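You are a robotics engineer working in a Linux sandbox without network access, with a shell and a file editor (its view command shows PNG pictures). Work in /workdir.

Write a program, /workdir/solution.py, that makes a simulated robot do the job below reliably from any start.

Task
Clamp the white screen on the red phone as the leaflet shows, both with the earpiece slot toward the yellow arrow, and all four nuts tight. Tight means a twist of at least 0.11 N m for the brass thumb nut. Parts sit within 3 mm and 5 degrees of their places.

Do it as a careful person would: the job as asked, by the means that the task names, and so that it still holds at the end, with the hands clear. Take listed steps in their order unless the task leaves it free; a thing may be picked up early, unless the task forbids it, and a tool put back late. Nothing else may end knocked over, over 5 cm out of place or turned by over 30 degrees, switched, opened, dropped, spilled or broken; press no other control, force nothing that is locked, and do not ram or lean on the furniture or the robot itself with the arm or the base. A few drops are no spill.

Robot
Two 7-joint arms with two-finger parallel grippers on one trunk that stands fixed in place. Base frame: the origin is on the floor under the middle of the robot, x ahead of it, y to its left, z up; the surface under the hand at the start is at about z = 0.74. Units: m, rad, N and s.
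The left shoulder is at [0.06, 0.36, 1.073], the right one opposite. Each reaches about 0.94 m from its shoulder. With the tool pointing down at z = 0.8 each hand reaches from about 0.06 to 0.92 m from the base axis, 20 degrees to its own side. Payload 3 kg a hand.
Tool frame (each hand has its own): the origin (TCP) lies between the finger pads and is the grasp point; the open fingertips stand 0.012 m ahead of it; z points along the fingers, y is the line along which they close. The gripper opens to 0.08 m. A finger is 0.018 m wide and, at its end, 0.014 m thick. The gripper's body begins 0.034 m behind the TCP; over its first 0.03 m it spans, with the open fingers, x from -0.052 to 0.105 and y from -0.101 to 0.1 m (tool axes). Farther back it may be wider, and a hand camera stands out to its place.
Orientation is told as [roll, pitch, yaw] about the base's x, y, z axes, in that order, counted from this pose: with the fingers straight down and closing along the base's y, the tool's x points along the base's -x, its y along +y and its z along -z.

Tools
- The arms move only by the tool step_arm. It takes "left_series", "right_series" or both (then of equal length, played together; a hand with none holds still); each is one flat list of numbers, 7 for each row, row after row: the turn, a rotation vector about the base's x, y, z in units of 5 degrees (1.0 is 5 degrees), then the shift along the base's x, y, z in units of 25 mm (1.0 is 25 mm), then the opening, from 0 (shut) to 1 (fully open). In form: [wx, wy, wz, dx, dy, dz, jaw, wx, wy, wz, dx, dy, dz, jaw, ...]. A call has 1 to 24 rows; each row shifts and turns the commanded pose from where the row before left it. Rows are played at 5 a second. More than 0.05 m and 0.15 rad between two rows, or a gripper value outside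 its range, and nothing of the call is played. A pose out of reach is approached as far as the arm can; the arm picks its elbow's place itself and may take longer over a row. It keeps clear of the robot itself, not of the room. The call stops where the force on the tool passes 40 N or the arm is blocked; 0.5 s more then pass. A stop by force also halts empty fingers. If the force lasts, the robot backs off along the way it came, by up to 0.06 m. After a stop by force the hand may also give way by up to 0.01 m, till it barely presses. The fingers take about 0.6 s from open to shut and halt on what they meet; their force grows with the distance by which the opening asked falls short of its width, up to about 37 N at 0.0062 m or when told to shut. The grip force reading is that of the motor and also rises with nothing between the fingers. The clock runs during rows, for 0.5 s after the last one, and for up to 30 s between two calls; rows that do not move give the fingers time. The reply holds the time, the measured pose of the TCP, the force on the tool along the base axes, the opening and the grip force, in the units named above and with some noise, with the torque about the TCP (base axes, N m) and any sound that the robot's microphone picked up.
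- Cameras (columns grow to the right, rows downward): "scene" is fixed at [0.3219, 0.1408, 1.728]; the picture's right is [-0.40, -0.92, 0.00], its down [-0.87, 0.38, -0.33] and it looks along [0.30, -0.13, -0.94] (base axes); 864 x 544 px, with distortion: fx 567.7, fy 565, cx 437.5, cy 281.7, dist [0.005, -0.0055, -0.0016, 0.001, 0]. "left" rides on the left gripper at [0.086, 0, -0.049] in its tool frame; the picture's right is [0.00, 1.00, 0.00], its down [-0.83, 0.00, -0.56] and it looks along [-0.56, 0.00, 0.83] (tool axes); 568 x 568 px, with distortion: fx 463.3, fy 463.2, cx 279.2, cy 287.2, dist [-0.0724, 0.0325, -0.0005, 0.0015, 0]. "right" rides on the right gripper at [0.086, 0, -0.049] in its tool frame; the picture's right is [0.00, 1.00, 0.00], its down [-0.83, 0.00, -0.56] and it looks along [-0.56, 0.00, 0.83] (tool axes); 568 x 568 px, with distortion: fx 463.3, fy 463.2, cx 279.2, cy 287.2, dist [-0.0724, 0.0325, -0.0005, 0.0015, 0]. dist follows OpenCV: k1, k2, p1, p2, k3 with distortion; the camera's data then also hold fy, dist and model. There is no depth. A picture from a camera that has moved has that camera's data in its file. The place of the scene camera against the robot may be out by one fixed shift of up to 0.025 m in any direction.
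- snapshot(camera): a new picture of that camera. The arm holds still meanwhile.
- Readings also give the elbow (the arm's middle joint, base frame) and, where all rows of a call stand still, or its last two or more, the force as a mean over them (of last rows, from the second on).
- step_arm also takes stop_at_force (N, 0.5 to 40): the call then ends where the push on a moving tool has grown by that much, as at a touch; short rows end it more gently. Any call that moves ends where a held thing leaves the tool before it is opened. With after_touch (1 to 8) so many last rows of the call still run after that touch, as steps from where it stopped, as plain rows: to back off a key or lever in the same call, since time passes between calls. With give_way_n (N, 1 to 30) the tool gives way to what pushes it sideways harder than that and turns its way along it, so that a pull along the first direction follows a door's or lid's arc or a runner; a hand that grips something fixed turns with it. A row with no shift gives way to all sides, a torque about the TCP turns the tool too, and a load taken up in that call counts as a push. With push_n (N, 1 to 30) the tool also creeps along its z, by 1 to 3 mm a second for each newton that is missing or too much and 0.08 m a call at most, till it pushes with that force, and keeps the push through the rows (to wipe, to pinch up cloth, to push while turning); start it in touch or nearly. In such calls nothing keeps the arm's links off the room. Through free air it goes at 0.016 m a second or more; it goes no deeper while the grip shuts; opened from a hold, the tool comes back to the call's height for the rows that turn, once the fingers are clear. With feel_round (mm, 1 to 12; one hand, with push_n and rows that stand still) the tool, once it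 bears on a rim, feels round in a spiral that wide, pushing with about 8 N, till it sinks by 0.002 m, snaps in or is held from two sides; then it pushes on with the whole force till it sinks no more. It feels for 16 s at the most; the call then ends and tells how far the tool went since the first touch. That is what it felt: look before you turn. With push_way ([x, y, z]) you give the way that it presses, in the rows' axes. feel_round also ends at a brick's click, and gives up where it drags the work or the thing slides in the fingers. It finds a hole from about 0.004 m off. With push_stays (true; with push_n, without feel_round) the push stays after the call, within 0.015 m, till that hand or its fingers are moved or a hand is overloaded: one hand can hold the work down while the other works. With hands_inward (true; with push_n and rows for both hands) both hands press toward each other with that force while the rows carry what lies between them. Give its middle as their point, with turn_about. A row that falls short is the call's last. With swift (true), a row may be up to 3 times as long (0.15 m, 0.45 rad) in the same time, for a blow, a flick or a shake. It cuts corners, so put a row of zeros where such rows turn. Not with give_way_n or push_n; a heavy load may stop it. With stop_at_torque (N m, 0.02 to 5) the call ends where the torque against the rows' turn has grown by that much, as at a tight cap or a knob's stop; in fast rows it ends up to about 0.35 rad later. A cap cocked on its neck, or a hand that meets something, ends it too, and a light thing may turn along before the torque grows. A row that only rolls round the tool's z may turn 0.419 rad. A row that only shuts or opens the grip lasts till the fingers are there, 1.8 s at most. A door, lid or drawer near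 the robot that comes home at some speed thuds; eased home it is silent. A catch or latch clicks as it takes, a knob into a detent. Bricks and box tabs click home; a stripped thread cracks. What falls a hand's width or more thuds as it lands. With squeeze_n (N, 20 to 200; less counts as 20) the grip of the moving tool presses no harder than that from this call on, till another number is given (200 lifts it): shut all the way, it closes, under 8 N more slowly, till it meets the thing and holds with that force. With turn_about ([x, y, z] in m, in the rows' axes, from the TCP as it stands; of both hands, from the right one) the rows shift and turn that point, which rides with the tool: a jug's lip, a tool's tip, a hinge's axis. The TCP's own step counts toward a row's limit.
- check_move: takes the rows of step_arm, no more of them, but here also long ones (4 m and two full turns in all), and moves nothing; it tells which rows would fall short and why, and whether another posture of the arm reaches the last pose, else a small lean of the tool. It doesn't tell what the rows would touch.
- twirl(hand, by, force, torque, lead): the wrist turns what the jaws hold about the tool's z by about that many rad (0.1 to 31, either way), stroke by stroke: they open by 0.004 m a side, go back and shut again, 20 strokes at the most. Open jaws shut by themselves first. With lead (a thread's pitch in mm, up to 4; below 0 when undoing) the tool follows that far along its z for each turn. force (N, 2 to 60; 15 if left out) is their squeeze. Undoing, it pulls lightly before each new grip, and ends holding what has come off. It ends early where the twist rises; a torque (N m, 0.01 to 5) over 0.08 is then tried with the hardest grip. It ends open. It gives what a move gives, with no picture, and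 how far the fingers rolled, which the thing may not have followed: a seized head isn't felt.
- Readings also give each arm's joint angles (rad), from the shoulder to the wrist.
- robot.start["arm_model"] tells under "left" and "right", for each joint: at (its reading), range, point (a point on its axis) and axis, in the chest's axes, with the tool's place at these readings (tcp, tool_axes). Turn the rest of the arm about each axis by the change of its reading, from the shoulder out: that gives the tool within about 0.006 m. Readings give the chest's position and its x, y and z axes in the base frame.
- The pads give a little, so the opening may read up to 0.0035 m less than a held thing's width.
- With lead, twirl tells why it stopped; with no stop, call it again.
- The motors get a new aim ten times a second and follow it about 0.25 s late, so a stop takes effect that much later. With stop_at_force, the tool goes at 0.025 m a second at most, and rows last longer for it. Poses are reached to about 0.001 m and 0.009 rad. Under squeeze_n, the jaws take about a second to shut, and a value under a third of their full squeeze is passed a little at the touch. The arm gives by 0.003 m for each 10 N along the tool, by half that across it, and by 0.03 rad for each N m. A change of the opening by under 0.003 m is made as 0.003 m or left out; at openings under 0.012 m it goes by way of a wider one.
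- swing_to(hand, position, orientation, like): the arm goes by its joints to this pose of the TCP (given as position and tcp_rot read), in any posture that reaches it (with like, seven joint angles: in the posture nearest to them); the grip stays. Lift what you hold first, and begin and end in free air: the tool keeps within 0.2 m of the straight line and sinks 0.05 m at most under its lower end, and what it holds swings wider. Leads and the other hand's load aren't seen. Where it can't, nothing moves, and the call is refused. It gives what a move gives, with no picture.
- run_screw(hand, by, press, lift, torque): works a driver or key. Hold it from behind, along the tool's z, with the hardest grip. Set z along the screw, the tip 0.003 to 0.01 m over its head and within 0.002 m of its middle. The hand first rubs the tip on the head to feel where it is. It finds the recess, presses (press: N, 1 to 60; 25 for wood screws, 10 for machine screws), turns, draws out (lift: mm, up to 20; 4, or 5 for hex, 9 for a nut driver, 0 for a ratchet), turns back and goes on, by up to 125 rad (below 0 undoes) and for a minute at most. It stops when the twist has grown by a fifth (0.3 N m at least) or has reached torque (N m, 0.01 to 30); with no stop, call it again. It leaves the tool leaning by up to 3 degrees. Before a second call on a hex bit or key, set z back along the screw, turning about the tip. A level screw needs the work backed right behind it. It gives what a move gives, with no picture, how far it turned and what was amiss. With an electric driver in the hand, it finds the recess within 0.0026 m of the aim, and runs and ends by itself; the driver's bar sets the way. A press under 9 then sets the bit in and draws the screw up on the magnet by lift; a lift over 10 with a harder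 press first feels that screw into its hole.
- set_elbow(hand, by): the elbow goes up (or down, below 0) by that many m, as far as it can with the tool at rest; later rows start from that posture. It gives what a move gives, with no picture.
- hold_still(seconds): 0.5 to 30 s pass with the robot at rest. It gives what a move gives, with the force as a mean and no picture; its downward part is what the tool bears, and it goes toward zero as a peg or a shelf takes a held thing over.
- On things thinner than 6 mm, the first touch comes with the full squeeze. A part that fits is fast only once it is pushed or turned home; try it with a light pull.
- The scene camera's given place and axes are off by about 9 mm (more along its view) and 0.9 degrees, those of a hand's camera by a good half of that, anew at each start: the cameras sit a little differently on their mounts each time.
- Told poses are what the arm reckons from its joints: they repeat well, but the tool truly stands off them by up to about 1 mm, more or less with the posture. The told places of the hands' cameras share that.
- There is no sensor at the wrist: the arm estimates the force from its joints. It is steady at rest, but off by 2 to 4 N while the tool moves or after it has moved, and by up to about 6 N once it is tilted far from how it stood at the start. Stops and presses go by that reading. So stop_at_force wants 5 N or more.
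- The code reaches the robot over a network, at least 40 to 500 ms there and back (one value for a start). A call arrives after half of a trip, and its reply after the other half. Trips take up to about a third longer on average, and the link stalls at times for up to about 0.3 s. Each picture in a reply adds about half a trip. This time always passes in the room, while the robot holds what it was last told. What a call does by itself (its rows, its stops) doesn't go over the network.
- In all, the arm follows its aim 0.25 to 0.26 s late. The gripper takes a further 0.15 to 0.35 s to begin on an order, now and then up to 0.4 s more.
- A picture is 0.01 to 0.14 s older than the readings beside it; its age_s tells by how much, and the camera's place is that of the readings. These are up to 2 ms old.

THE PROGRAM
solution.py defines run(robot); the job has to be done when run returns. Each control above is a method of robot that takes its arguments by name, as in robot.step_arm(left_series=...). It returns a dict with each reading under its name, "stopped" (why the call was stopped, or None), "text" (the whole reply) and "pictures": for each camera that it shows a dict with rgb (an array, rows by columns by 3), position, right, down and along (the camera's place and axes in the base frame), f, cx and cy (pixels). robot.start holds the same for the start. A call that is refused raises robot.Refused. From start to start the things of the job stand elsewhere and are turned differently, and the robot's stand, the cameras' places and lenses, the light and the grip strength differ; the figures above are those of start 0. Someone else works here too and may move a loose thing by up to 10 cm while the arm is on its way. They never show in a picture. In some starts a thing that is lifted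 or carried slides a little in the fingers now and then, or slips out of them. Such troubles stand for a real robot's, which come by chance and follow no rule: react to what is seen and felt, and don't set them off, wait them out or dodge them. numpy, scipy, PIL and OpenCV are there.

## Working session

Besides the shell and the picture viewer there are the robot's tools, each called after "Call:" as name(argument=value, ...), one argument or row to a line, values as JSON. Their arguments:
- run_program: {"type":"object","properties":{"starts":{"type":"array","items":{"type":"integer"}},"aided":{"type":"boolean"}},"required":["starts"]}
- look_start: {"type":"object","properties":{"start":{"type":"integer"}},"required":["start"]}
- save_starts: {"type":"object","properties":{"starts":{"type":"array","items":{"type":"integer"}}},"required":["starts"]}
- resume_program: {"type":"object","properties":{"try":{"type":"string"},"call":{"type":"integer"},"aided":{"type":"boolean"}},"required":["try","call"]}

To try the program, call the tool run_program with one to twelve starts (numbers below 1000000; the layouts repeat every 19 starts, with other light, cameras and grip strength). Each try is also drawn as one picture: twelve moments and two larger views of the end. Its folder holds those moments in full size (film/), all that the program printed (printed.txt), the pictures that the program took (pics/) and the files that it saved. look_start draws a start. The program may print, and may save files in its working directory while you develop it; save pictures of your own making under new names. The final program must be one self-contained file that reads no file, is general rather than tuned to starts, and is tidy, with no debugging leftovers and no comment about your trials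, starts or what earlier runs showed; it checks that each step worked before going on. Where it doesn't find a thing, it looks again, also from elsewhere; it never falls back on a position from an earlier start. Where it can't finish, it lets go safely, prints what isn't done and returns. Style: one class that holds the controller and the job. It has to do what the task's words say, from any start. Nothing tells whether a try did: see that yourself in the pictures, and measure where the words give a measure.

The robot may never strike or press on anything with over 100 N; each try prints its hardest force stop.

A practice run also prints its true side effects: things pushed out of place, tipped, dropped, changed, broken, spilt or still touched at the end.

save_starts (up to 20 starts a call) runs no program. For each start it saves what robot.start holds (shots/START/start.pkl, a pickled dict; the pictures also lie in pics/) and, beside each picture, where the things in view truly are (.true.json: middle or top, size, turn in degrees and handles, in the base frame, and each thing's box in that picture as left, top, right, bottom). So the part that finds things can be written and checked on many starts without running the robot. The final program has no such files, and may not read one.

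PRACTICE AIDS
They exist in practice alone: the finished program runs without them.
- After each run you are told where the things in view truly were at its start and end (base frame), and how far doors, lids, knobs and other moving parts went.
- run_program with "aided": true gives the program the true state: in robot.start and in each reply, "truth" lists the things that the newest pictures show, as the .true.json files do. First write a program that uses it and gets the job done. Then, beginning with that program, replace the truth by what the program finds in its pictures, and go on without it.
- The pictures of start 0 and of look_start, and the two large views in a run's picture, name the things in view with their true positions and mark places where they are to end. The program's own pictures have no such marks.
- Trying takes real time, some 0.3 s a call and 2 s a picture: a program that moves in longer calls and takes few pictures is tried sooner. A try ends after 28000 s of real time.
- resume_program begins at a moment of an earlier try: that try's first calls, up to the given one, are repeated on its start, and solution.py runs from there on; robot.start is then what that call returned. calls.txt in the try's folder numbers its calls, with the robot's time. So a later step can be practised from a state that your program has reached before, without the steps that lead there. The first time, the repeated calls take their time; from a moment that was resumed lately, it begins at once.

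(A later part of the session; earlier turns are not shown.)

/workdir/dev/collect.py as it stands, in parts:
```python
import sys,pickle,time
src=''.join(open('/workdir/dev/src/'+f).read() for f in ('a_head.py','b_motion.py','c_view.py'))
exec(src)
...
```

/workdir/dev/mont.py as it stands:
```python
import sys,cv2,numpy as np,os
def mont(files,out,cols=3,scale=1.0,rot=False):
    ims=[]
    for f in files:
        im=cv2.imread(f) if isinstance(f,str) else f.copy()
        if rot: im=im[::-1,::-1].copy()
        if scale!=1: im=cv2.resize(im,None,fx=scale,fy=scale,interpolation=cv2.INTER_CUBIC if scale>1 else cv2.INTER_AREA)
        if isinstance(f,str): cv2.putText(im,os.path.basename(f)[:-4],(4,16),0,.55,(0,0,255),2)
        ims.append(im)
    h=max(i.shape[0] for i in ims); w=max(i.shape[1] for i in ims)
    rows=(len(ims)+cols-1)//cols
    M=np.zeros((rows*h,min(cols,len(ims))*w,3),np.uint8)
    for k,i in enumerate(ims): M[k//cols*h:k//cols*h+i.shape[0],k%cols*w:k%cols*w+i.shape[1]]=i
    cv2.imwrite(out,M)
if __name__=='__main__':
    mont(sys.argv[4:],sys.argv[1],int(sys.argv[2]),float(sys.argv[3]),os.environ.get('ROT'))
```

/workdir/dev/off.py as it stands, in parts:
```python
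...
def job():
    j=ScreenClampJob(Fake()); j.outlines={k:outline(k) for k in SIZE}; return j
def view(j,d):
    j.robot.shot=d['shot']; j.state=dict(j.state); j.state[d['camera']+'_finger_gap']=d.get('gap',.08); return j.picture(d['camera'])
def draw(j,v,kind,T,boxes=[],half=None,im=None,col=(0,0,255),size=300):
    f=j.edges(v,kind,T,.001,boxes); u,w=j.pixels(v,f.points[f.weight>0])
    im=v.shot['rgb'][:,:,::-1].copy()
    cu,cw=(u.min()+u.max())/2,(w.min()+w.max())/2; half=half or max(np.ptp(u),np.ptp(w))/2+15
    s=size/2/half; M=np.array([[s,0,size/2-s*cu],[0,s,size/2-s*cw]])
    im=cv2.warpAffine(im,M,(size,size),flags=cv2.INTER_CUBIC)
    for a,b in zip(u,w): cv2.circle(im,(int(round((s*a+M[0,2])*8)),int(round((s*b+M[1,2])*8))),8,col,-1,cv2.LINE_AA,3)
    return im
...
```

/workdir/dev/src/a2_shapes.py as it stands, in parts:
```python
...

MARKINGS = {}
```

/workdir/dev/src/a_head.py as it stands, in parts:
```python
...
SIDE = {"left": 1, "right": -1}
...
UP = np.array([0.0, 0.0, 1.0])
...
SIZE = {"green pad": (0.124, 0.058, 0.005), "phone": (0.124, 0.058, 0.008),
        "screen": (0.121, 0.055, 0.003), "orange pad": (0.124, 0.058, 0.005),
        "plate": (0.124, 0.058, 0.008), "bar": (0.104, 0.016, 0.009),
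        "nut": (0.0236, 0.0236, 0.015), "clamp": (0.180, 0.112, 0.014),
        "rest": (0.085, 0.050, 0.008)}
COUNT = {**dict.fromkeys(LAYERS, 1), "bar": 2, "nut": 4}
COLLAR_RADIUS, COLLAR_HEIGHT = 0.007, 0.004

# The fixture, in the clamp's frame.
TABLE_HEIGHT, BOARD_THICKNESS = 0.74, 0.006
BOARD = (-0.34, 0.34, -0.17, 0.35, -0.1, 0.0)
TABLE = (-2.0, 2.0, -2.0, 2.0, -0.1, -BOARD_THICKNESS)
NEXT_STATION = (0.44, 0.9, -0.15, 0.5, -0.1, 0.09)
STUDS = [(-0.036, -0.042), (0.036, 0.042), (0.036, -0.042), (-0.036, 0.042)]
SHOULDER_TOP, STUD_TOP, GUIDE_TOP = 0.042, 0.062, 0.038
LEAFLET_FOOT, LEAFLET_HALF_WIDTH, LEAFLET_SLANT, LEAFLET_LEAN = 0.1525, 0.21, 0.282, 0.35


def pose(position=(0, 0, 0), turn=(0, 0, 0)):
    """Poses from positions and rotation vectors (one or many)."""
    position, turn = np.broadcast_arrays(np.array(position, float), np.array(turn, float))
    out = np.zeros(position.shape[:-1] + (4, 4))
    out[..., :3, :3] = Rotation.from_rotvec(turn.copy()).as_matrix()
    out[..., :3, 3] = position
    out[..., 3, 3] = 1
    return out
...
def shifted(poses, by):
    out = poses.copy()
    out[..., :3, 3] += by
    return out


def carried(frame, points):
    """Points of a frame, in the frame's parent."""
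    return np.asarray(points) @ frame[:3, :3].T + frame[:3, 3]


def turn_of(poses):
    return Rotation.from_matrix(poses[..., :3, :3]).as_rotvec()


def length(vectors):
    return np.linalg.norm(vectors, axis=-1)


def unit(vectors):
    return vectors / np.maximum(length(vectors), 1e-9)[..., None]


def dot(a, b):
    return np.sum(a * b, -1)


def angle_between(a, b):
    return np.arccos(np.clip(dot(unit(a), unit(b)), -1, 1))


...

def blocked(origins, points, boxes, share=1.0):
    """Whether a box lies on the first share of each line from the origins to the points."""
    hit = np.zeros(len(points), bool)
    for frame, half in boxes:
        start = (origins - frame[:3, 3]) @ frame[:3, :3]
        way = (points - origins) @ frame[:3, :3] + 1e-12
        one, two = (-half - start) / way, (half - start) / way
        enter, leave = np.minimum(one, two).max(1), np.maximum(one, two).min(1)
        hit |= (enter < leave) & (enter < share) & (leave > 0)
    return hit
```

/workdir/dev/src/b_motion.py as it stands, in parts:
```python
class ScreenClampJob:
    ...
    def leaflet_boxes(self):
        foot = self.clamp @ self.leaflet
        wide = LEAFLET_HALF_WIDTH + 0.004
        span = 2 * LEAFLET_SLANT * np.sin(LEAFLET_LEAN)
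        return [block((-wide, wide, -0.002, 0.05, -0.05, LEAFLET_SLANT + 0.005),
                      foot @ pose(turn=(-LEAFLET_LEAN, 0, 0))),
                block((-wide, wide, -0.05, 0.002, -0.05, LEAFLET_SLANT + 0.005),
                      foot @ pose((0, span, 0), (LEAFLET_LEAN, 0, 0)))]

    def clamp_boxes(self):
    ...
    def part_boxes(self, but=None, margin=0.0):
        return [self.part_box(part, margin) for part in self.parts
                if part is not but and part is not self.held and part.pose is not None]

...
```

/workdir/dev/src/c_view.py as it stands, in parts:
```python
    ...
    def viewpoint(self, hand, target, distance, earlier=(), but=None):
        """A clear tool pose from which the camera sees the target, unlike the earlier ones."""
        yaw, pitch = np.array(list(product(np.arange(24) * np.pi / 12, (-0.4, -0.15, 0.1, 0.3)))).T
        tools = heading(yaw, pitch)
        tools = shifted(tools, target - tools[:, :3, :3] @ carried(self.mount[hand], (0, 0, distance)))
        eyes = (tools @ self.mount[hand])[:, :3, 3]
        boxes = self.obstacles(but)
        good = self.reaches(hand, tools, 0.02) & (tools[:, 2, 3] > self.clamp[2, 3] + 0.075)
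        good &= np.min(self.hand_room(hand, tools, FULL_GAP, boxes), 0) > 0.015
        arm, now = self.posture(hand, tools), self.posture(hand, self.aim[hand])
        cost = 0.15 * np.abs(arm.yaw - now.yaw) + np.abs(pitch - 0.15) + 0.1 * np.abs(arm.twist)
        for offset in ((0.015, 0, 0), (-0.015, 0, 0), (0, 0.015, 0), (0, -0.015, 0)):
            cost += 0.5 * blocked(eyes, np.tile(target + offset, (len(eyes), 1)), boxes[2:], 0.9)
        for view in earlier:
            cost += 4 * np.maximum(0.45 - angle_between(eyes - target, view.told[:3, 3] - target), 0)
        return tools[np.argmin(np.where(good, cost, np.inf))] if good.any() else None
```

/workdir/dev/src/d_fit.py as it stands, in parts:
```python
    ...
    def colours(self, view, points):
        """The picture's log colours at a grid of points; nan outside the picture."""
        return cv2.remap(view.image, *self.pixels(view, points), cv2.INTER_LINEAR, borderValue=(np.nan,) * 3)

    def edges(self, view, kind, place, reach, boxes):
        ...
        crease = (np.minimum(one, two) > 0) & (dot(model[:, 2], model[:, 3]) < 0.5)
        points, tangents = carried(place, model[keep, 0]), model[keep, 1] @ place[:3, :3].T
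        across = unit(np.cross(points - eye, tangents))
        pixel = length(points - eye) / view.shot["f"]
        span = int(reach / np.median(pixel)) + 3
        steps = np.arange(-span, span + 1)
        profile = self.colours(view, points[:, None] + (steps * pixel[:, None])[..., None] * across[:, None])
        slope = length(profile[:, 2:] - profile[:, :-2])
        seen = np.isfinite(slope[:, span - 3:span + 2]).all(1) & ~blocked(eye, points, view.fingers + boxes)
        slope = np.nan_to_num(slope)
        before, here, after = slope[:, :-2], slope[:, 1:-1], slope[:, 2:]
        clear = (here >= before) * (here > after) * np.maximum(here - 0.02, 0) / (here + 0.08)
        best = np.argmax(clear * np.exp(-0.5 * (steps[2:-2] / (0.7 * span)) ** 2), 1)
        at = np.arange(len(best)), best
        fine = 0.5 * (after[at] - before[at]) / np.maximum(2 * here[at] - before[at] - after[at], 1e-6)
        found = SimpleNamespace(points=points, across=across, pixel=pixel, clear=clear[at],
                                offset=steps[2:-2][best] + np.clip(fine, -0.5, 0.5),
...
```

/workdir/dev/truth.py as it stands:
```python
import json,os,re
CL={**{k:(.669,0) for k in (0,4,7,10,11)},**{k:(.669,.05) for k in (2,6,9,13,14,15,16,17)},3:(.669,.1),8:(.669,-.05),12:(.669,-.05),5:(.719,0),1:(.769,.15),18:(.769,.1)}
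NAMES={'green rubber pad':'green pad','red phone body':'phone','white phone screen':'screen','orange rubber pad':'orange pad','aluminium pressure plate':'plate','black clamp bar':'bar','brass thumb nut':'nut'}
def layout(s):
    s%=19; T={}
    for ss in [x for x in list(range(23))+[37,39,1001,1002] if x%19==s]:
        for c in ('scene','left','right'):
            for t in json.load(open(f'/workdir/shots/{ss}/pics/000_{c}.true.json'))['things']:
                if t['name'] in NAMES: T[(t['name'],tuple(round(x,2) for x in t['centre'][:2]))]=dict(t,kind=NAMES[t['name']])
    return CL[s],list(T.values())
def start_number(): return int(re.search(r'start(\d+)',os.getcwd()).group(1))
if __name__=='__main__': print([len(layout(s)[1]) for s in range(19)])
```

```bash
cd /workdir/dev/src && python3 - <<'E'
s=open('a2_shapes.py').read().replace("\n\nMARKINGS = {}\n","\n\n")
open('a2_shapes.py','w').write(s)
s=open('a_head.py').read()
s=s.replace('''COLLAR_RADIUS, COLLAR_HEIGHT = 0.007, 0.004
''','''COLLAR_RADIUS, COLLAR_HEIGHT = 0.007, 0.004
# Rectangles printed on a part's top: from x, to x, half width.
MARKINGS = {"phone": [(-0.0369, 0.0195, 0.0206), (0.0246, 0.0467, 0.0207), (0.0493, 0.0546, 0.008),
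                      (-0.0571, 0.0571, 0.0245)],
            "screen": [(-0.0453, 0.0445, 0.0243)]}
# How a thing looks against the grey bench: nested rectangles, each given by its inset and
# its colour as (brightness, red over green, green over blue), in logarithms.
LOOKS = {"clamp": [(0, 0, (-0.1, -0.3, -0.4))],
         "green pad": [(0, 0, (-0.3, -0.6, 0.45))],
         "orange pad": [(0, 0, (0.0, 0.6, 0.85))],
         "phone": [(0, 0, (-0.2, 0.7, 0.1)), (0.003, 0.003, (0.35, 0.05, 0.25)), (0.022, 0.008, (-0.3, -0.1, 0.05))],
         "screen": [(0, 0, (0.45, 0, 0)), (0.0155, 0.0035, (-0.8, 0, 0))],
         "plate": [(0, 0, (0.35, 0, 0))],
         "bar": [(0, 0, (-0.55, 0, 0))],
         "nut": [(0, 0, (0.0, 0.2, 0.9))]}
# What tells a thing's front end: its place along x, and the colour that it has more of.
FRONT_MARK = {"clamp": (0.079, (0, 1, 1)), "phone": (0.052, (-1, 0, 0)), "screen": (0.0525, (-1, 0, 0))}
TO_TINTS = np.array([[1 / 3, 1, 0], [1 / 3, -1, 1], [1 / 3, 0, -1]], "f4")
''')
open('a_head.py','w').write(s)
E
cat > e_spot.py <<'E'
    def spot(self, view, kind, centre, half, boxes, count=1):
        """Search a level patch for a kind of thing; returns the best (score, pose) pairs."""
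        cell = 0.002
        xs, ys = (np.arange(-h, h, cell) for h in half)
        grid = centre + np.stack([*np.meshgrid(xs, ys), np.zeros((len(ys), len(xs)))], -1)
        tints = self.colours(view, grid) @ TO_TINTS
        hidden = blocked(self.eye(view)[:3, 3], grid.reshape(-1, 3), view.fingers + boxes, 1.2)
        valid = np.isfinite(tints).all(2) & ~hidden.reshape(grid.shape[:2])
        if valid.sum() < 100:
            return []
        stress = np.array([0.3 if kind == "nut" else 1, 1, 1], "f4")
        tints = np.where(valid[..., None], tints - np.median(tints[valid], 0), 0).astype("f4") * stress
        size, border = np.array(SIZE[kind][:2]) / 2, 0.009
        extent = int(length(size + border) / cell) + 1
        x, y = np.meshgrid(*[np.arange(-extent, extent + 1) * cell] * 2)
        best, yaws = np.zeros(valid.shape), np.zeros(valid.shape)
        for yaw in np.arange(1 if kind == "nut" else 24) * np.pi / 24:
            u, v = np.abs(x * np.cos(yaw) + y * np.sin(yaw)), np.abs(y * np.cos(yaw) - x * np.sin(yaw))
            if kind == "nut":
                u = v = np.hypot(x, y)
            window = ((u < size[0] + border) & (v < size[1] + border)).astype("f4")
            pattern = np.zeros(x.shape + (3,), "f4")
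            for inset_x, inset_y, tint in LOOKS[kind]:
                pattern[(u < size[0] - inset_x) & (v < size[1] - inset_y)] = tint * stress
            pattern = (pattern - pattern[window > 0].mean(0)) * window[..., None]
            match = sum(cv2.filter2D(tints[..., c], -1, pattern[..., c]) for c in range(3))
            energy = (cv2.filter2D(dot(tints, tints), -1, window)
                      - np.sum(cv2.filter2D(tints, -1, window) ** 2, 2) / window.sum())
            power = np.sum(pattern ** 2)
            score = valid * match / np.sqrt(power * (np.maximum(energy, 0) + 0.04 * power))
            yaws[score > best] = yaw
            best = np.maximum(best, score)
        found = []
        for _ in range(count):
            at = np.unravel_index(np.argmax(best), best.shape)
            place = pose(grid[at], yaws[at] * UP)
            found.append((best[at], place))
            local = np.abs(carried(np.linalg.inv(place), grid)[..., :2])
            best = best * np.any(local > size + (0.8 * size[0], 0.006), -1)
        return found

    def front_forward(self, kind, place, views):
        """The pose, turned end for end if the views show the thing's front at its back."""
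        if kind not in FRONT_MARK:
            return place
        x, tint = FRONT_MARK[kind]
        top = SIZE[kind][2] * (1 if kind == "clamp" else 0.5)
        points = carried(place, [[(end * x, y, top) for y in (-0.003, 0, 0.003)] for end in (1, -1)])
        marks = np.array([self.colours(view, points) @ TO_TINTS @ tint for view in views])
        return place if np.nansum(marks[:, 0] - marks[:, 1]) >= 0 else place @ pose(turn=np.pi * UP)

E
cat > ../t4.py <<'E'
exec(open('/workdir/dev/off.py').read())
def scene(shot,s):
    j=job(); c,T=truth.layout(s); v=view(j,dict(camera='scene',shot=shot)); t=time.time()
    sc,P=j.spot(v,'clamp',np.array([.68,0,.76]),(.27,.4),[])[0]
    P=shifted(P,-.014*UP)
    r=[j.fit('clamp',P@pose(turn=a*UP),[v],(1e-4,1e-4,.1,.01,.01,.003),(.008,.006,.004,.003,.002),[]) for a in (0,np.pi)]
    P=j.front_forward('clamp',max(r,key=lambda r:r[1])[0],[v])
    out=f'{s} clamp {sc:.2f} {r[0][1]:.2f} {r[1][1]:.2f} {np.round((P[:3,3]-(*c,.746))*1000)} {np.degrees(turn_of(P)[2]):.1f} |'
    j.clamp=P; E=pose((*c,.746),-np.pi/2*UP); boxes=j.leaflet_boxes()+j.clamp_boxes()
    for k in ('green pad','orange pad','screen','phone','plate','bar','nut'):
        z=.012 if k!='bar' else .006
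        F=j.spot(v,k,carried(P,(0,-.04,z)),(.27,.43),boxes,COUNT[k]+1); out+=' '+k[:2]
        for i,(sc,Q) in enumerate(F):
            p=(E@np.linalg.inv(P)@Q)[:3,3]; d=min(length(p[:2]-t['centre'][:2]) for t in T if t['kind']==k)
            out+=f' {sc:.2f}/{d*1000:.0f}' if i<COUNT[k] else f' ({sc:.2f})'
            if i<COUNT[k] and sc>.5: boxes.append((shifted(Q,-.004*UP),np.array(SIZE[k])/2+.004))
    print(out,round(time.time()-t,1))
if __name__=='__main__':
    for s in (1,2,4,13): scene(pickle.load(open(f'/workdir/runs/011_start{s}/data.pkl','rb'))[0]['shot'],s)
    for s in (0,3,5,6,7,8,9,10,11,12,14,15,16,17,18,20): scene(pickle.load(open(f'/workdir/shots/{s}/start.pkl','rb'))['pictures']['scene'],s)
E
cd /workdir; python3 dev/t4.py
```

```text
1 clamp 0.42 0.66 0.69 [-26.  -9.  -3.] -90.0 | gr 0.72/4 (0.22) or 0.83/1 (0.21) sc 0.91/1 (0.49) ph 0.50/1 (0.30) pl 0.76/4 (0.59) ba 0.73/3 0.69/165 (0.67) nu 0.83/1 0.81/0 0.80/4 0.77/5 (0.29) 8.4
2 clamp 0.43 0.53 0.57 [ 6. 10.  3.] -89.7 | gr 0.82/3 (0.20) or 0.88/2 (0.23) sc 0.91/3 (0.48) ph 0.49/5 (0.33) pl 0.87/3 (0.55) ba 0.76/1 0.72/1 (0.63) nu 0.86/2 0.85/3 0.83/2 0.81/1 (0.25) 8.4
4 clamp 0.40 0.53 0.57 [5. 3. 2.] -89.5 | gr 0.81/3 (0.20) or 0.87/1 (0.23) sc 0.69/4 (0.50) ph 0.48/5 (0.33) pl 0.85/2 (0.61) ba 0.81/1 0.73/9 (0.68) nu 0.88/4 0.87/2 0.86/4 0.84/3 (0.24) 8.4
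13 clamp 0.39 0.47 0.51 [2. 8. 7.] -89.6 | gr 0.79/5 (0.20) or 0.84/3 (0.22) sc 0.91/6 (0.48) ph 0.47/7 (0.33) pl 0.81/7 (0.59) ba 0.71/2 0.67/3 (0.63) nu 0.86/5 0.82/3 0.72/1 0.66/6 (0.24) 8.0
0 clamp 0.40 0.55 0.59 [6. 9. 4.] -90.4 | gr 0.56/23 (0.21) or 0.47/7 (0.28) sc 0.60/252 (0.58) ph 0.49/4 (0.39) pl 0.78/6 (0.65) ba 0.70/37 0.63/490 (0.62) nu 0.87/1 0.84/1 0.83/1 0.82/1 (0.42) 7.9
3 clamp 0.42 0.57 0.61 [-12.  10.  -1.] -90.0 | gr 0.83/1 (0.24) or 0.80/1 (0.23) sc 0.61/649 (0.59) ph 0.46/4 (0.38) pl 0.88/1 (0.57) ba 0.78/2 0.73/137 (0.67) nu 0.87/1 0.86/1 0.85/3 0.72/1 (0.24) 8.1
5 clamp 0.42 0.60 0.64 [20.  8.  2.] -90.2 | gr 0.79/1 (0.19) or 0.88/1 (0.23) sc 0.92/1 (0.62) ph 0.46/1 (0.39) pl 0.87/2 (0.61) ba 0.80/1 0.73/281 (0.72) nu 0.87/1 0.86/1 0.86/1 0.85/1 (0.26) 8.1
6 clamp 0.40 0.57 0.61 [-16.   5.   5.] -89.6 | gr 0.82/1 (0.23) or 0.85/1 (0.23) sc 0.70/2 (0.67) ph 0.42/665 (0.36) pl 0.86/3 (0.60) ba 0.80/2 0.76/2 (0.71) nu 0.87/1 0.63/1 0.62/5 0.60/6 (0.25) 7.9
7 clamp 0.39 0.17 0.15 [-26.  28.   0.] 127.9 | gr 0.75/363 (0.22) or 0.41/372 (0.32) sc 0.91/416 (0.60) ph 0.39/234 (0.36) pl 0.71/167 (0.68) ba 0.74/515 0.71/399 (0.68) nu 0.85/186 0.82/73 0.51/198 0.50/159 (0.49) 7.8
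8 clamp 0.44 0.59 0.63 [ 2. 14.  1.] -89.4 | gr 0.49/15 (0.28) or 0.23/44 (0.22) sc 0.92/0 (0.55) ph 0.35/245 (0.35) pl 0.69/477 (0.67) ba 0.66/385 0.64/50 (0.64) nu 0.85/1 0.77/4 0.67/2 0.58/125 (0.56) 7.6
9 clamp 0.45 0.61 0.65 [-10.   4.  -1.] -89.6 | gr 0.80/1 (0.24) or 0.88/2 (0.22) sc 0.88/2 (0.62) ph 0.52/3 (0.35) pl 0.87/1 (0.58) ba 0.71/541 0.64/244 (0.64) nu 0.87/1 0.85/2 0.85/1 0.82/0 (0.16) 8.1
10 clamp 0.38 0.13 0.13 [14. 15.  0.] 127.4 | gr 0.65/362 (0.22) or 0.49/407 (0.26) sc 0.90/421 (0.61) ph 0.37/392 (0.37) pl 0.63/169 (0.63) ba 0.72/399 0.68/266 (0.63) nu 0.86/127 0.83/27 0.51/210 0.50/248 (0.50) 7.9
11 clamp 0.40 0.46 0.47 [-19.  -0.   0.] -90.5 | gr 0.56/31 (0.23) or 0.70/7 (0.20) sc 0.92/2 (0.51) ph 0.32/594 (0.31) pl 0.86/3 (0.66) ba 0.81/4 0.71/5 (0.71) nu 0.88/1 0.87/1 0.85/5 0.73/2 (0.21) 7.9
12 clamp 0.40 0.27 0.27 [ 7. 46. -1.] 89.5 | gr 0.78/403 (0.21) or 0.88/428 (0.27) sc 0.92/460 (0.57) ph 0.33/97 (0.32) pl 0.89/441 (0.68) ba 0.80/512 0.67/407 (0.65) nu 0.87/61 0.86/152 0.82/62 0.55/97 (0.50) 7.8
14 clamp 0.37 0.14 0.13 [-23.  32.   0.] 129.7 | gr 0.77/366 (0.20) or 0.43/414 (0.27) sc 0.69/418 (0.54) ph 0.34/167 (0.33) pl 0.87/403 (0.64) ba 0.74/459 0.61/52 (0.61) nu 0.86/78 0.75/49 0.73/98 0.58/289 (0.51) 8.1
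15 clamp 0.38 0.53 0.57 [-3.  9.  8.] -90.1 | gr 0.79/3 (0.22) or 0.50/10 (0.22) sc 0.66/1 (0.54) ph 0.37/5 (0.37) pl 0.83/4 (0.66) ba 0.78/1 0.73/1 (0.69) nu 0.87/1 0.85/1 0.85/1 0.83/1 (0.24) 8.4
16 clamp 0.43 0.54 0.58 [-11.  12.   2.] -90.3 | gr 0.81/2 (0.21) or 0.86/1 (0.21) sc 0.81/3 (0.66) ph 0.50/5 (0.34) pl 0.87/2 (0.69) ba 0.79/193 0.69/591 (0.65) nu 0.85/2 0.83/1 0.80/1 0.40/12 (0.25) 8.2
17 clamp 0.48 0.53 0.57 [-26.  13.  -4.] -89.5 | gr 0.64/5 (0.21) or 0.87/3 (0.23) sc 0.90/2 (0.58) ph 0.36/2 (0.36) pl 0.89/2 (0.69) ba 0.80/5 0.78/4 (0.73) nu 0.84/3 0.81/5 0.72/1 0.62/2 (0.24) 7.5
18 clamp 0.42 0.62 0.67 [ 5. 23.  4.] -91.3 | gr 0.81/2 (0.21) or 0.87/1 (0.23) sc 0.84/2 (0.45) ph 0.48/3 (0.33) pl 0.82/4 (0.62) ba 0.80/2 0.79/215 (0.74) nu 0.58/2 0.56/1 0.43/3 0.32/2 (0.28) 7.8
20 clamp 0.47 0.58 0.62 [-20.  16.  -2.] -90.0 | gr 0.79/1 (0.21) or 0.89/1 (0.22) sc 0.92/1 (0.62) ph 0.51/1 (0.35) pl 0.84/2 (0.62) ba 0.79/155 0.78/5 (0.76) nu 0.86/0 0.86/1 0.78/1 0.73/1 (0.20) 7.6
```

```bash
cd /workdir/dev/src && python3 - <<'E'
s=open('a_head.py').read()
a=s.index("    hit = np.zeros(len(points), bool)"); b=s.index("    return hit")
s=s[:a]+'''    ways = points - origin
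    directions = unit(ways)
    hit = np.zeros(len(points), bool)
    for frame, half in boxes:
        middle = frame[:3, 3] - origin
        near = np.flatnonzero(middle @ middle - (directions @ middle) ** 2 < half @ half)
        start, way = -middle @ frame[:3, :3], ways[near] @ frame[:3, :3] + 1e-12
        one, two = (-half - start) / way, (half - start) / way
        enter, leave = np.minimum(one, two).max(1), np.maximum(one, two).min(1)
        hit[near] |= (enter < leave) & (enter < share) & (leave > 0)
'''+s[b:]
s=s.replace("def blocked(origins, points","def blocked(origin, points").replace("each line from the origins to the points","each line from the origin to the points")
s=s.replace('''"clamp": [(0, 0, (-0.1, -0.3, -0.4))]''','''"clamp": [(0, 0, (0.0, -0.3, -0.4))]''')
s=s.replace('''"green pad": [(0, 0, (-0.3, -0.6, 0.45))]''','''"green pad": [(0, 0, (0.0, -0.6, 0.45))]''')
s=s.replace('''[(0, 0, (-0.2, 0.7, 0.1)), (0.003, 0.003, (0.35, 0.05, 0.25)), (0.022, 0.008, (-0.3, -0.1, 0.05))]''','''[(0, 0, (0.0, 0.6, 0.2)), (0.003, 0.003, (0.45, 0.1, 0.25)),
                   (0.018, 0.008, (-0.1, -0.1, 0.1))]''')
open('a_head.py','w').write(s)
s=open('c_view.py').read()
s=s.replace("blocked(eyes, np.tile(target + offset, (len(eyes), 1)), boxes[2:], 0.9)","blocked(target + offset + 0.008 * UP, eyes, boxes[2:])")
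open('c_view.py','w').write(s)
s=open('e_spot.py').read()
s=s.replace('''        stress = np.array([0.3 if kind == "nut" else 1, 1, 1], "f4")
        tints = np.where(valid[..., None], tints - np.median(tints[valid], 0), 0).astype("f4") * stress
''','''        stress = np.array([1 if any(tint[0] for *_, tint in LOOKS[kind]) else 0.2, 1, 1], "f4")
        tints = np.where(valid[..., None], tints - np.median(tints[valid], 0), 0).astype("f4") * stress
        if kind == "bar":
            filled = np.where(valid, tints[..., 0], -2).astype("f4")
            tints[..., 0] = -cv2.morphologyEx(filled, cv2.MORPH_BLACKHAT, np.ones((17, 17))) * valid
''')
open('e_spot.py','w').write(s)
E
cat > ../t4.py <<'E'
exec(open('/workdir/dev/off.py').read())
def scene(shot,s):
    j=job(); c,T=truth.layout(s); v=view(j,dict(camera='scene',shot=shot)); t=time.time(); r=[]
    for sc,P in j.spot(v,'clamp',np.array([.68,0,.76]),(.27,.4),[],3):
        r.append((sc,*j.fit('clamp',j.front_forward('clamp',shifted(P,-.014*UP),[v]),[v],(1e-4,1e-4,.1,.01,.01,.003),(.01,.008,.006,.004,.003,.002),[])))
    P=max(r,key=lambda r:r[2])[1]
    out=f'{s} clamp '+' '.join(f'{a:.2f},{b:.2f}' for a,_,b in r)+f' {np.degrees(turn_of(P)[2]):.1f} |'
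    j.clamp=P; E=pose((*c,.746),-np.pi/2*UP); boxes=j.leaflet_boxes()+j.clamp_boxes()
    for k in ('green pad','orange pad','screen','phone','plate','bar','nut'):
        z=.012 if k!='bar' else .006
        F=j.spot(v,k,carried(P,(0,-.04,z)),(.27,.43),boxes,COUNT[k]+2); R=[]
        for sc,Q in F:
            Q,sup=j.fit(k,Q,[v],(1e-4,1e-4,.1,.01,.01,.003),(.005,.004,.003,.002),boxes); R.append((sc,sup,Q))
        R.sort(key=lambda r:-r[0]*r[1]); out+=' '+k[:2] if k in('phone','plate','bar','nut','screen') else ''
        for i,(sc,sup,Q) in enumerate(R[:COUNT[k]+1]):
            p=(E@np.linalg.inv(P)@Q)[:3,3]; d=min(length(p[:2]-t['centre'][:2]) for t in T if t['kind']==k)
            if k in('phone','plate','bar','nut','screen'): out+=f' {sc*100:.0f},{sup*100:.0f}'+('!' if d>.015 else '') if i<COUNT[k] else f' ({sc*100:.0f},{sup*100:.0f})'
            if i<COUNT[k] and sup>.3: boxes.append((shifted(Q,-.004*UP),np.array(SIZE[k])/2+.004))
    print(out,round(time.time()-t,1))
if __name__=='__main__':
    for s in (1,2,4,13): scene(pickle.load(open(f'/workdir/runs/011_start{s}/data.pkl','rb'))[0]['shot'],s)
    for s in (0,3,5,6,7,8,9,10,11,12,14,15,16,17,18,20): scene(pickle.load(open(f'/workdir/shots/{s}/start.pkl','rb'))['pictures']['scene'],s)
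E
cd /workdir; python3 dev/t4.py
```

```text
1 clamp 0.56,0.69 0.37,0.13 0.31,0.25 -90.0 | sc 91,70 (45,26) ph 53,34 (22,11) pl 76,42 (57,30) ba 73,71 50,47 (45,28) nu 83,52 81,52 78,51 81,31 (22,9) 6.9
2 clamp 0.60,0.56 0.39,0.11 0.34,0.24 -89.5 | sc 91,67 (49,45) ph 54,44 (23,8) pl 86,72 (55,41) ba 76,57 73,49 (62,23) nu 81,64 86,56 84,49 87,45 (9,16) 6.9
4 clamp 0.58,0.57 0.38,0.18 0.35,0.27 -89.5 | sc 69,77 (50,44) ph 53,37 (28,6) pl 85,65 (59,16) ba 81,68 67,27! (62,23) nu 85,63 88,60 87,52 87,45 (12,19) 6.5
13 clamp 0.56,0.51 0.39,0.14 0.34,0.23 -89.6 | sc 91,72 (48,43) ph 52,43 (23,8) pl 81,67 (59,40) ba 67,64 71,52 (63,24) nu 86,59 74,65 83,57 67,51 (11,15) 6.7
0 clamp 0.57,0.59 0.32,0.26 0.31,0.17 -90.4 | sc 58,40! (60,22) ph 52,41 (28,12) pl 79,63 (65,34) ba 74,43! 66,43! (62,33) nu 84,63 83,62 85,60 87,53 (13,22) 6.9
3 clamp 0.62,0.61 0.38,0.22 0.27,0.17 -90.0 | sc 59,21! (61,16) ph 50,38 (27,23) pl 88,75 (55,18) ba 78,65 75,47! (75,43) nu 75,67 87,51 87,50 86,43 (11,22) 6.8
5 clamp 0.61,0.64 0.37,0.22 0.34,0.25 -90.2 | sc 92,81 (58,15) ph 44,28 (26,9) pl 87,71 (61,27) ba 80,60 71,67 (76,51) nu 86,67 87,64 87,61 86,56 (26,39) 6.9
6 clamp 0.59,0.61 0.40,0.14 0.37,0.20 -89.6 | sc 70,59 (58,18) ph 39,33 (28,12) pl 86,70 (60,30) ba 80,64 76,61 (71,43) nu 87,54 66,64 61,53 62,51 (9,20) 6.9
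7 clamp 0.54,0.61 0.28,0.23 0.26,0.20 -90.9 | sc 91,77 (57,28) ph 50,37 (30,20) pl 63,31! (65,30) ba 75,67 76,44! (67,38) nu 85,58 86,57 28,29 11,16! (14,12) 6.7
8 clamp 0.60,0.63 0.26,0.22 0.22,0.15 -89.4 | sc 92,73 (55,13) ph 27,22 (27,16) pl 58,59 (70,26) ba 61,43 61,35! (64,20) nu 86,61 78,54 64,49 26,33! (28,31) 6.6
9 clamp 0.62,0.65 0.38,0.17 0.34,0.26 -89.6 | sc 88,81 (62,16) ph 57,35 (29,10) pl 87,72 (57,29) ba 75,42! 64,45! (61,41) nu 86,67 84,67 87,56 86,51 (17,21) 6.5
10 clamp 0.53,0.62 0.38,0.19 0.33,0.22 -89.7 | sc 91,77 (55,16) ph 53,36 (25,8) pl 60,29! (63,28) ba 73,30! 74,27! (57,26) nu 78,60 86,52 87,42 10,31! (10,17) 6.5
11 clamp 0.51,0.47 0.38,0.18 0.30,0.13 -90.5 | sc 92,73 (50,19) ph 24,13! (24,11) pl 86,71 (66,39) ba 81,60 69,54 (76,40) nu 89,54 87,52 86,51 76,51 (10,15) 6.5
12 clamp 0.57,0.52 0.38,0.26 0.37,0.32 -90.4 | sc 92,75 (57,14) ph 25,14! (26,7) pl 85,67 (56,41) ba 82,63 68,42! (68,39) nu 87,61 84,63 87,53 20,41! (27,28) 6.2
14 clamp 0.52,0.48 0.38,0.10 0.38,0.22 -89.1 | sc 68,71 (47,18) ph 32,25 (25,11) pl 84,57 (56,45) ba 75,64 65,52 (70,37) nu 78,65 76,65 78,61 66,57 (23,31) 6.7
15 clamp 0.55,0.53 0.36,0.19 0.32,0.23 -89.8 | sc 65,56 (53,23) ph 40,31 (28,13) pl 82,65 (68,28) ba 77,63 74,61 (67,42) nu 85,62 86,60 84,61 87,50 (10,16) 6.6
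16 clamp 0.61,0.58 0.38,0.25 0.34,0.24 -90.3 | sc 81,73 (57,18) ph 55,42 (30,10) pl 87,74 (69,25) ba 66,60 80,44! (72,41) nu 85,65 81,68 84,65 41,19 (10,18) 6.4
17 clamp 0.66,0.57 0.37,0.22 0.36,0.28 -89.5 | sc 90,67 (58,19) ph 38,32 (27,15) pl 89,70 (66,30) ba 81,61 77,55 (73,49) nu 74,66 85,54 65,64 81,49 (13,17) 6.3
18 clamp 0.62,0.67 0.38,0.18 0.36,0.23 -91.3 | sc 84,79 (44,29) ph 53,34 (24,8) pl 82,70 (62,18) ba 80,64 74,63 (70,46) nu 60,66 62,57 46,64 36,66 (26,24) 6.0
20 clamp 0.64,0.62 0.37,0.16 0.33,0.25 -89.9 | sc 92,74 (62,28) ph 55,34 (28,21) pl 84,67 (56,35) ba 78,61 66,64 (78,23) nu 87,57 80,62 87,50 75,42 (18,23) 6.5
```

```bash
cd /workdir; python3 - <<'E'
import pickle,sys
sys.path.insert(0,'dev'); from mont import mont
mont([pickle.load(open(f'runs/011_start{s}/data.pkl','rb'))[0]['shot']['rgb'][:,:,::-1].copy() for s in (1,4)],'dev/m1.png',2,1)
E
```

```text
(no output)
```

View /workdir/dev/m1.png

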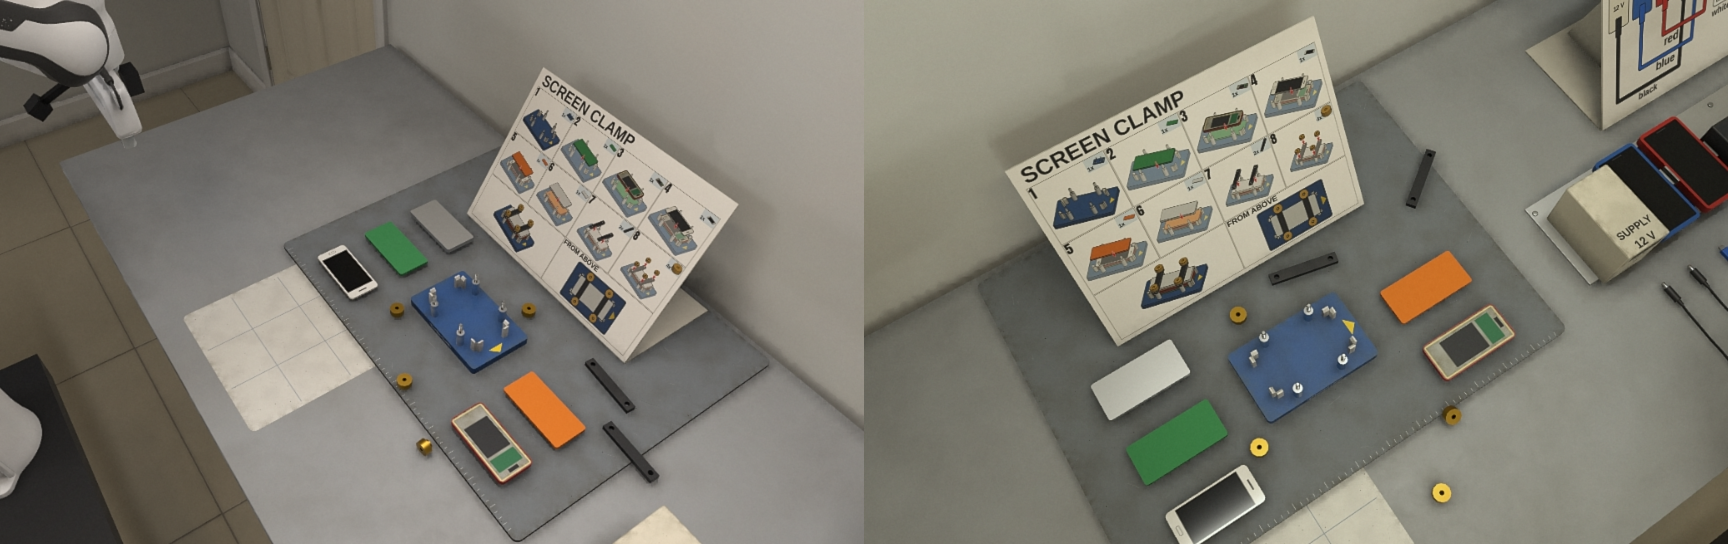

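```bash
cd /workdir; cat > dev/t5.py <<'E'
exec(open('/workdir/dev/off.py').read())
ims=[]
for s in (1,4,13):
    j=job(); c,T=truth.layout(s); v=view(j,pickle.load(open(f'/workdir/runs/011_start{s}/data.pkl','rb'))[0])
    j.clamp=P=pose((*c,.746),-np.pi/2*UP); boxes=j.leaflet_boxes()+j.clamp_boxes()
    if s==1: j.clamp=shifted(P,(-.026,-.009,0)); boxes=j.leaflet_boxes()+j.clamp_boxes()
    for sc,Q in j.spot(v,'bar',carried(P,(0,-.04,.006)),(.27,.43),boxes,6):
        Q2,sup=j.fit('bar',Q,[v],(1e-4,1e-4,.1,.01,.01,.003),(.005,.004,.003,.002),boxes)
        im=draw(j,v,'bar',Q2,size=250); cv2.putText(im,f'{sc:.2f} {sup:.2f}',(5,20),0,.6,(0,255,0),2); ims.append(im)
mont(ims,'dev/m1.png',6)
E
python3 dev/t5.py
```

```text
(no output)
```

View /workdir/dev/m1.png

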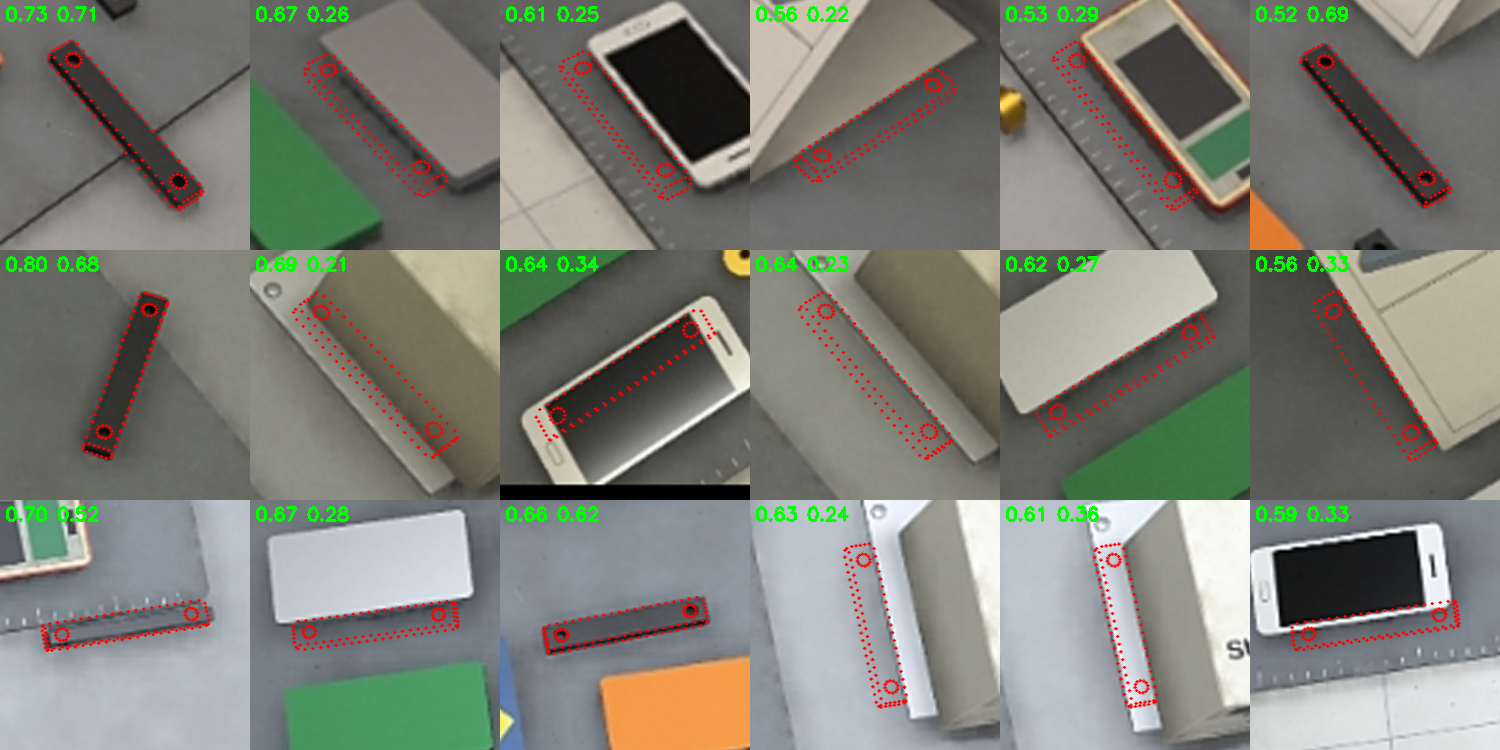

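```bash
cd /workdir/dev/src && python3 - <<'E'
s=open('a_head.py').read()
s=s.replace("def blocked(origin, points, boxes, share=1.0):","def blocked(origin, points, boxes):").replace("lies on the first share of each line","lies on each line").replace("(enter < share)","(enter < 1)")
open('a_head.py','w').write(s)
s=open('b_motion.py').read()
s=s.replace("-0.05, LEAFLET_SLANT + 0.005","0, LEAFLET_SLANT + 0.005")
open('b_motion.py','w').write(s)
s=open('e_spot.py').read()
s=s.replace("view.fingers + boxes, 1.2)","view.fingers + boxes)")
open('e_spot.py','w').write(s)
E
cat > f_measure.py <<'E'
    def stances(self, kind, place):
        """The ways that a kind of part may lie at a place."""
        if kind == "bar":
            return [place @ pose(turn=(roll, 0, 0)) for roll in (0, np.pi / 2, 0.4, -0.4)]
        if kind == "nut":
            leaning = [pose(turn=way * UP) @ pose(turn=(0, tilt, 0))
                       for tilt in (0.75, np.pi / 2, np.pi - 0.75) for way in np.arange(10) * np.pi / 5]
            return [place @ turn for turn in (np.eye(4), pose(turn=(0, np.pi, 0)), *leaning)]
        return [place]

    def identify(self, kind, guesses, views, boxes):
        """The best fit of a lying part to two or more views, from several first guesses."""
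        leeway = (0.15, 0.15, 0.1, 0.006, 0.006, 0.006)
        reaches = (0.003, 0.002, 0.001) if kind == "nut" else (0.005, 0.004, 0.003, 0.002, 0.001)
        fits = sorted((self.fit(kind, guess, views, leeway, reaches, boxes) for guess in guesses),
                      key=lambda fit: -fit[1])
        place, support = max((self.fit(kind, fit[0], views, leeway, (0.002, 0.001, 0.001), boxes)
                              for fit in fits[:3]), key=lambda fit: fit[1])
        return self.tidy(kind, place), support

    def tidy(self, kind, place):
        """Of the poses that mean the same for a part, the one that the planner expects."""
        if kind == "nut":
            axis = place[:3, 2]
            way = np.arctan2(axis[1], axis[0])
            return pose(place[:3, 3], way * UP) @ pose(turn=(0, angle_between(axis, UP), 0))
        return place @ pose(turn=(np.pi, 0, 0)) if place[2, 2] < 0 else place

    def guesses(self, kind, near, views, boxes):
        """First guesses at a part near a point, from where each view finds it."""
        found = [hit for view in views for hit in self.spot(view, kind, near, (0.13, 0.13), boxes, 2)]
        places = [self.front_forward(kind, place, views) for score, place in found if score > 0.3]
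        places.sort(key=lambda place: length(place[:3, 3] - near))
        groups = []
        for place in places:
            group = next((g for g in groups if length(g[0][:3, 3] - place[:3, 3]) < 0.014), None)
            groups.append([place]) if group is None else group.append(place)
        return [pose(np.mean([place[:3, 3] for place in group], 0), turn_of(group[0])) for group in groups]

E
cat > ../t6.py <<'E'
exec(open('/workdir/dev/off.py').read())
ims=[]
for s in (1,2,4,13):
    D=pickle.load(open(f'/workdir/runs/011_start{s}/data.pkl','rb')); j=job(); c,T=truth.layout(s); C={}; C0=pose((c[0],c[1],.746),(0,0,-np.pi/2))
    for h in SIDE:
        V=[view(j,d) for d in D if d['tag']==('clamp',h)]
        C[h],sup=j.fit('clamp',C0,V,(.002,.002,.05,.01,.01,.002),(.014,.012,.009,.006,.004,.003,.002,.001,.001),[],(.02,)*3+(.008,)*3)
    for t in T: j.parts.append(SimpleNamespace(kind=t['kind'],t=t,pose=np.linalg.inv(C0)@pose(t['centre'],(0,0,np.radians(t['yaw']+(90 if t['kind']=='bar' else 0))))))
    for p in j.parts:
        t=p.t; k=p.kind; V=[view(j,d) for d in D if d['tag']==(k,tuple(t['centre']))]; j.clamp=C[V[0].camera]; t0=time.time()
        boxes=j.leaflet_boxes()+j.clamp_boxes()+j.part_boxes(p,.004)
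        near=np.array([*t['centre'][:2],.746+(.012 if k!='bar' else .006)])+(.005,-.004,0); out=''
        for n,g in enumerate(j.guesses(k,near,V,boxes)):
            g=shifted(g,(0,0,-.005 if k=='nut' else -.002))
            Q,sup=j.identify(k,j.stances(k,g),V,boxes); e=((C0@np.linalg.inv(j.clamp)@Q)[:3,3]-t['centre'])*1000
            if n==0: out+=f" {np.round(e,1)} tilt {np.degrees(angle_between(Q[:3,2],UP)):.0f}/{t['tilt']} sup {sup:.2f}"
            else: out+=f' ({sup:.2f})'
            if n==0 and (t['tilt'] or sup<.5): ims+= [draw(j,v,k,Q,boxes,size=230) for v in V]
        print(s,k,out,round(time.time()-t0,1))
mont(ims,'dev/m1.png',8)
E
cd /workdir; python3 dev/t6.py; sed -i 's/COUNT\[k\]+2/COUNT[k]+4/; s/^    for s in (0,3.*$//' dev/t4.py; python3 dev/t4.py
```

```text
1 green pad  [ 0.1 -0.3  1.2] tilt 1/0 sup 0.56 0.5
1 phone  [ 1.3 -0.2 -3.7] tilt 8/0 sup 0.42 0.5
1 screen  [ 0.3 -0.3  0.2] tilt 1/0 sup 0.80 (0.21) 0.5
1 orange pad  [ 0.1 -0.4  2.1] tilt 1/0 sup 0.63 0.5
1 plate  [-0.3  0.3  0.6] tilt 1/0 sup 0.74 (0.29) (0.27) 0.5
1 bar  [0.8 0.3 1. ] tilt 2/0 sup 0.65 (0.22) 0.6
1 bar  [0.6 0.2 1.1] tilt 0/0 sup 0.62 (0.34) (0.23) 0.7
1 nut  [ 0.2 -0.2  1. ] tilt 1/0 sup 0.51 0.4
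1 nut  [ 0.2 -0.  -0.3] tilt 1/0 sup 0.51 0.4
1 nut  [ 0.2 -0.5  0.7] tilt 1/0 sup 0.54 0.4
1 nut  [-0.6 -0.8 -0.9] tilt 90/90 sup 0.40 0.4
2 green pad  [-0.8  0.1  0.6] tilt 0/0 sup 0.61 0.5
2 phone  [-0.4 -0.1 -0.5] tilt 0/0 sup 0.66 0.5
2 screen  [-1.  -0.2 -0.4] tilt 0/0 sup 0.83 (0.15) 0.5
2 orange pad  [-0.4  0.1  1.1] tilt 0/0 sup 0.73 0.5
2 plate  [-0.8  0.5 -0.1] tilt 1/0 sup 0.77 (0.19) (0.25) 0.5
2 bar  [-0.  -6.5 -7.5] tilt 72/0 sup 0.41 (0.22) (0.42) 0.7
2 bar  [-0.2  0.5  0.3] tilt 11/13 sup 0.60 (0.32) 0.6
2 nut  [-0.   0.8  0.3] tilt 1/0 sup 0.53 0.3
2 nut  [-1.1 -0.9 -1.2] tilt 33/41 sup 0.53 0.3
2 nut  [-0.1 -0.9  0.3] tilt 1/0 sup 0.56 0.4
2 nut  [-0.3  0.1 -0.6] tilt 1/0 sup 0.53 0.4
4 green pad  [-0.   0.   1.1] tilt 1/0 sup 0.61 0.5
4 phone  [ 1.4 -0.9 -0.4] tilt 1/0 sup 0.65 0.5
4 screen  [-0.1  0.1 -0.1] tilt 0/0 sup 0.77 (0.06) 0.5
4 orange pad  [1.4 0.1 1. ] tilt 1/0 sup 0.71 0.5
4 plate  [-0.2 -0.1  0.6] tilt 1/0 sup 0.76 (0.15) (0.04) 0.5
4 bar  [0.9 0.8 0.1] tilt 1/0 sup 0.61 (0.22) 0.6
4 bar  [2.1 1.2 0.1] tilt 0/0 sup 0.62 (0.27) (0.29) 0.7
4 nut  [ 0.3 -1.3  0.1] tilt 1/0 sup 0.49 0.4
4 nut  [ 0.8 -0.1  0.1] tilt 1/0 sup 0.47 0.4
4 nut  [ 0.2 -0.2  0.9] tilt 2/0 sup 0.50 0.4
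4 nut  [ 0.3 -0.6 -0.7] tilt 42/41 sup 0.54 (0.23) 0.8
13 green pad  [-0.6 -0.5  0.6] tilt 0/0 sup 0.63 0.5
13 phone  [-0.7 -0.3 -0.2] tilt 0/0 sup 0.68 0.5
13 screen  [-0.6  0.  -0.1] tilt 0/0 sup 0.84 (0.12) 0.6
13 orange pad  [-0.4  0.2  0.7] tilt 1/0 sup 0.74 0.5
13 plate  [-0.5 -0.1  0.2] tilt 1/0 sup 0.74 (0.05) (0.05) 0.6
13 bar  [-0.3 -0.3  0.4] tilt 1/0 sup 0.69 (0.22) 0.6
13 bar  [-0.5  0.2 -0.2] tilt 88/90 sup 0.68 (0.37) (0.17) 0.7
13 nut  [-0.2  0.4  0.4] tilt 1/0 sup 0.54 0.4
13 nut  [-0.9 -0.3  0.3] tilt 1/0 sup 0.52 (0.22) 0.7
13 nut  [-0.  -0.   0.9] tilt 1/0 sup 0.56 0.4
13 nut  [-0.6 -0.1 -0.2] tilt 0/0 sup 0.50 0.4
1 clamp 0.56,0.69 0.37,0.13 0.31,0.25 -90.0 | sc 91,70 (45,26) ph 53,34 (22,14) pl 86,42 (57,30) ba 76,70 73,71 (59,23) nu 83,52 81,52 81,51 81,31 (19,15) 6.3
2 clamp 0.60,0.56 0.39,0.11 0.34,0.24 -89.5 | sc 91,67 (49,45) ph 54,44 (22,9) pl 92,73 (55,41) ba 76,57 73,49 (61,24) nu 81,64 86,56 86,49 87,45 (12,10) 6.5
4 clamp 0.58,0.57 0.38,0.18 0.35,0.27 -89.5 | sc 69,77 (50,44) ph 53,37 (20,10) pl 92,64 (47,21) ba 81,68 68,63 (67,27) nu 85,63 88,60 86,52 87,45 (12,19) 6.2
13 clamp 0.56,0.51 0.39,0.14 0.34,0.23 -89.6 | sc 91,72 (48,43) ph 52,43 (21,13) pl 88,67 (59,40) ba 67,64 71,52 (63,24) nu 86,59 86,57 74,65 67,51 (11,15) 6.6
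```

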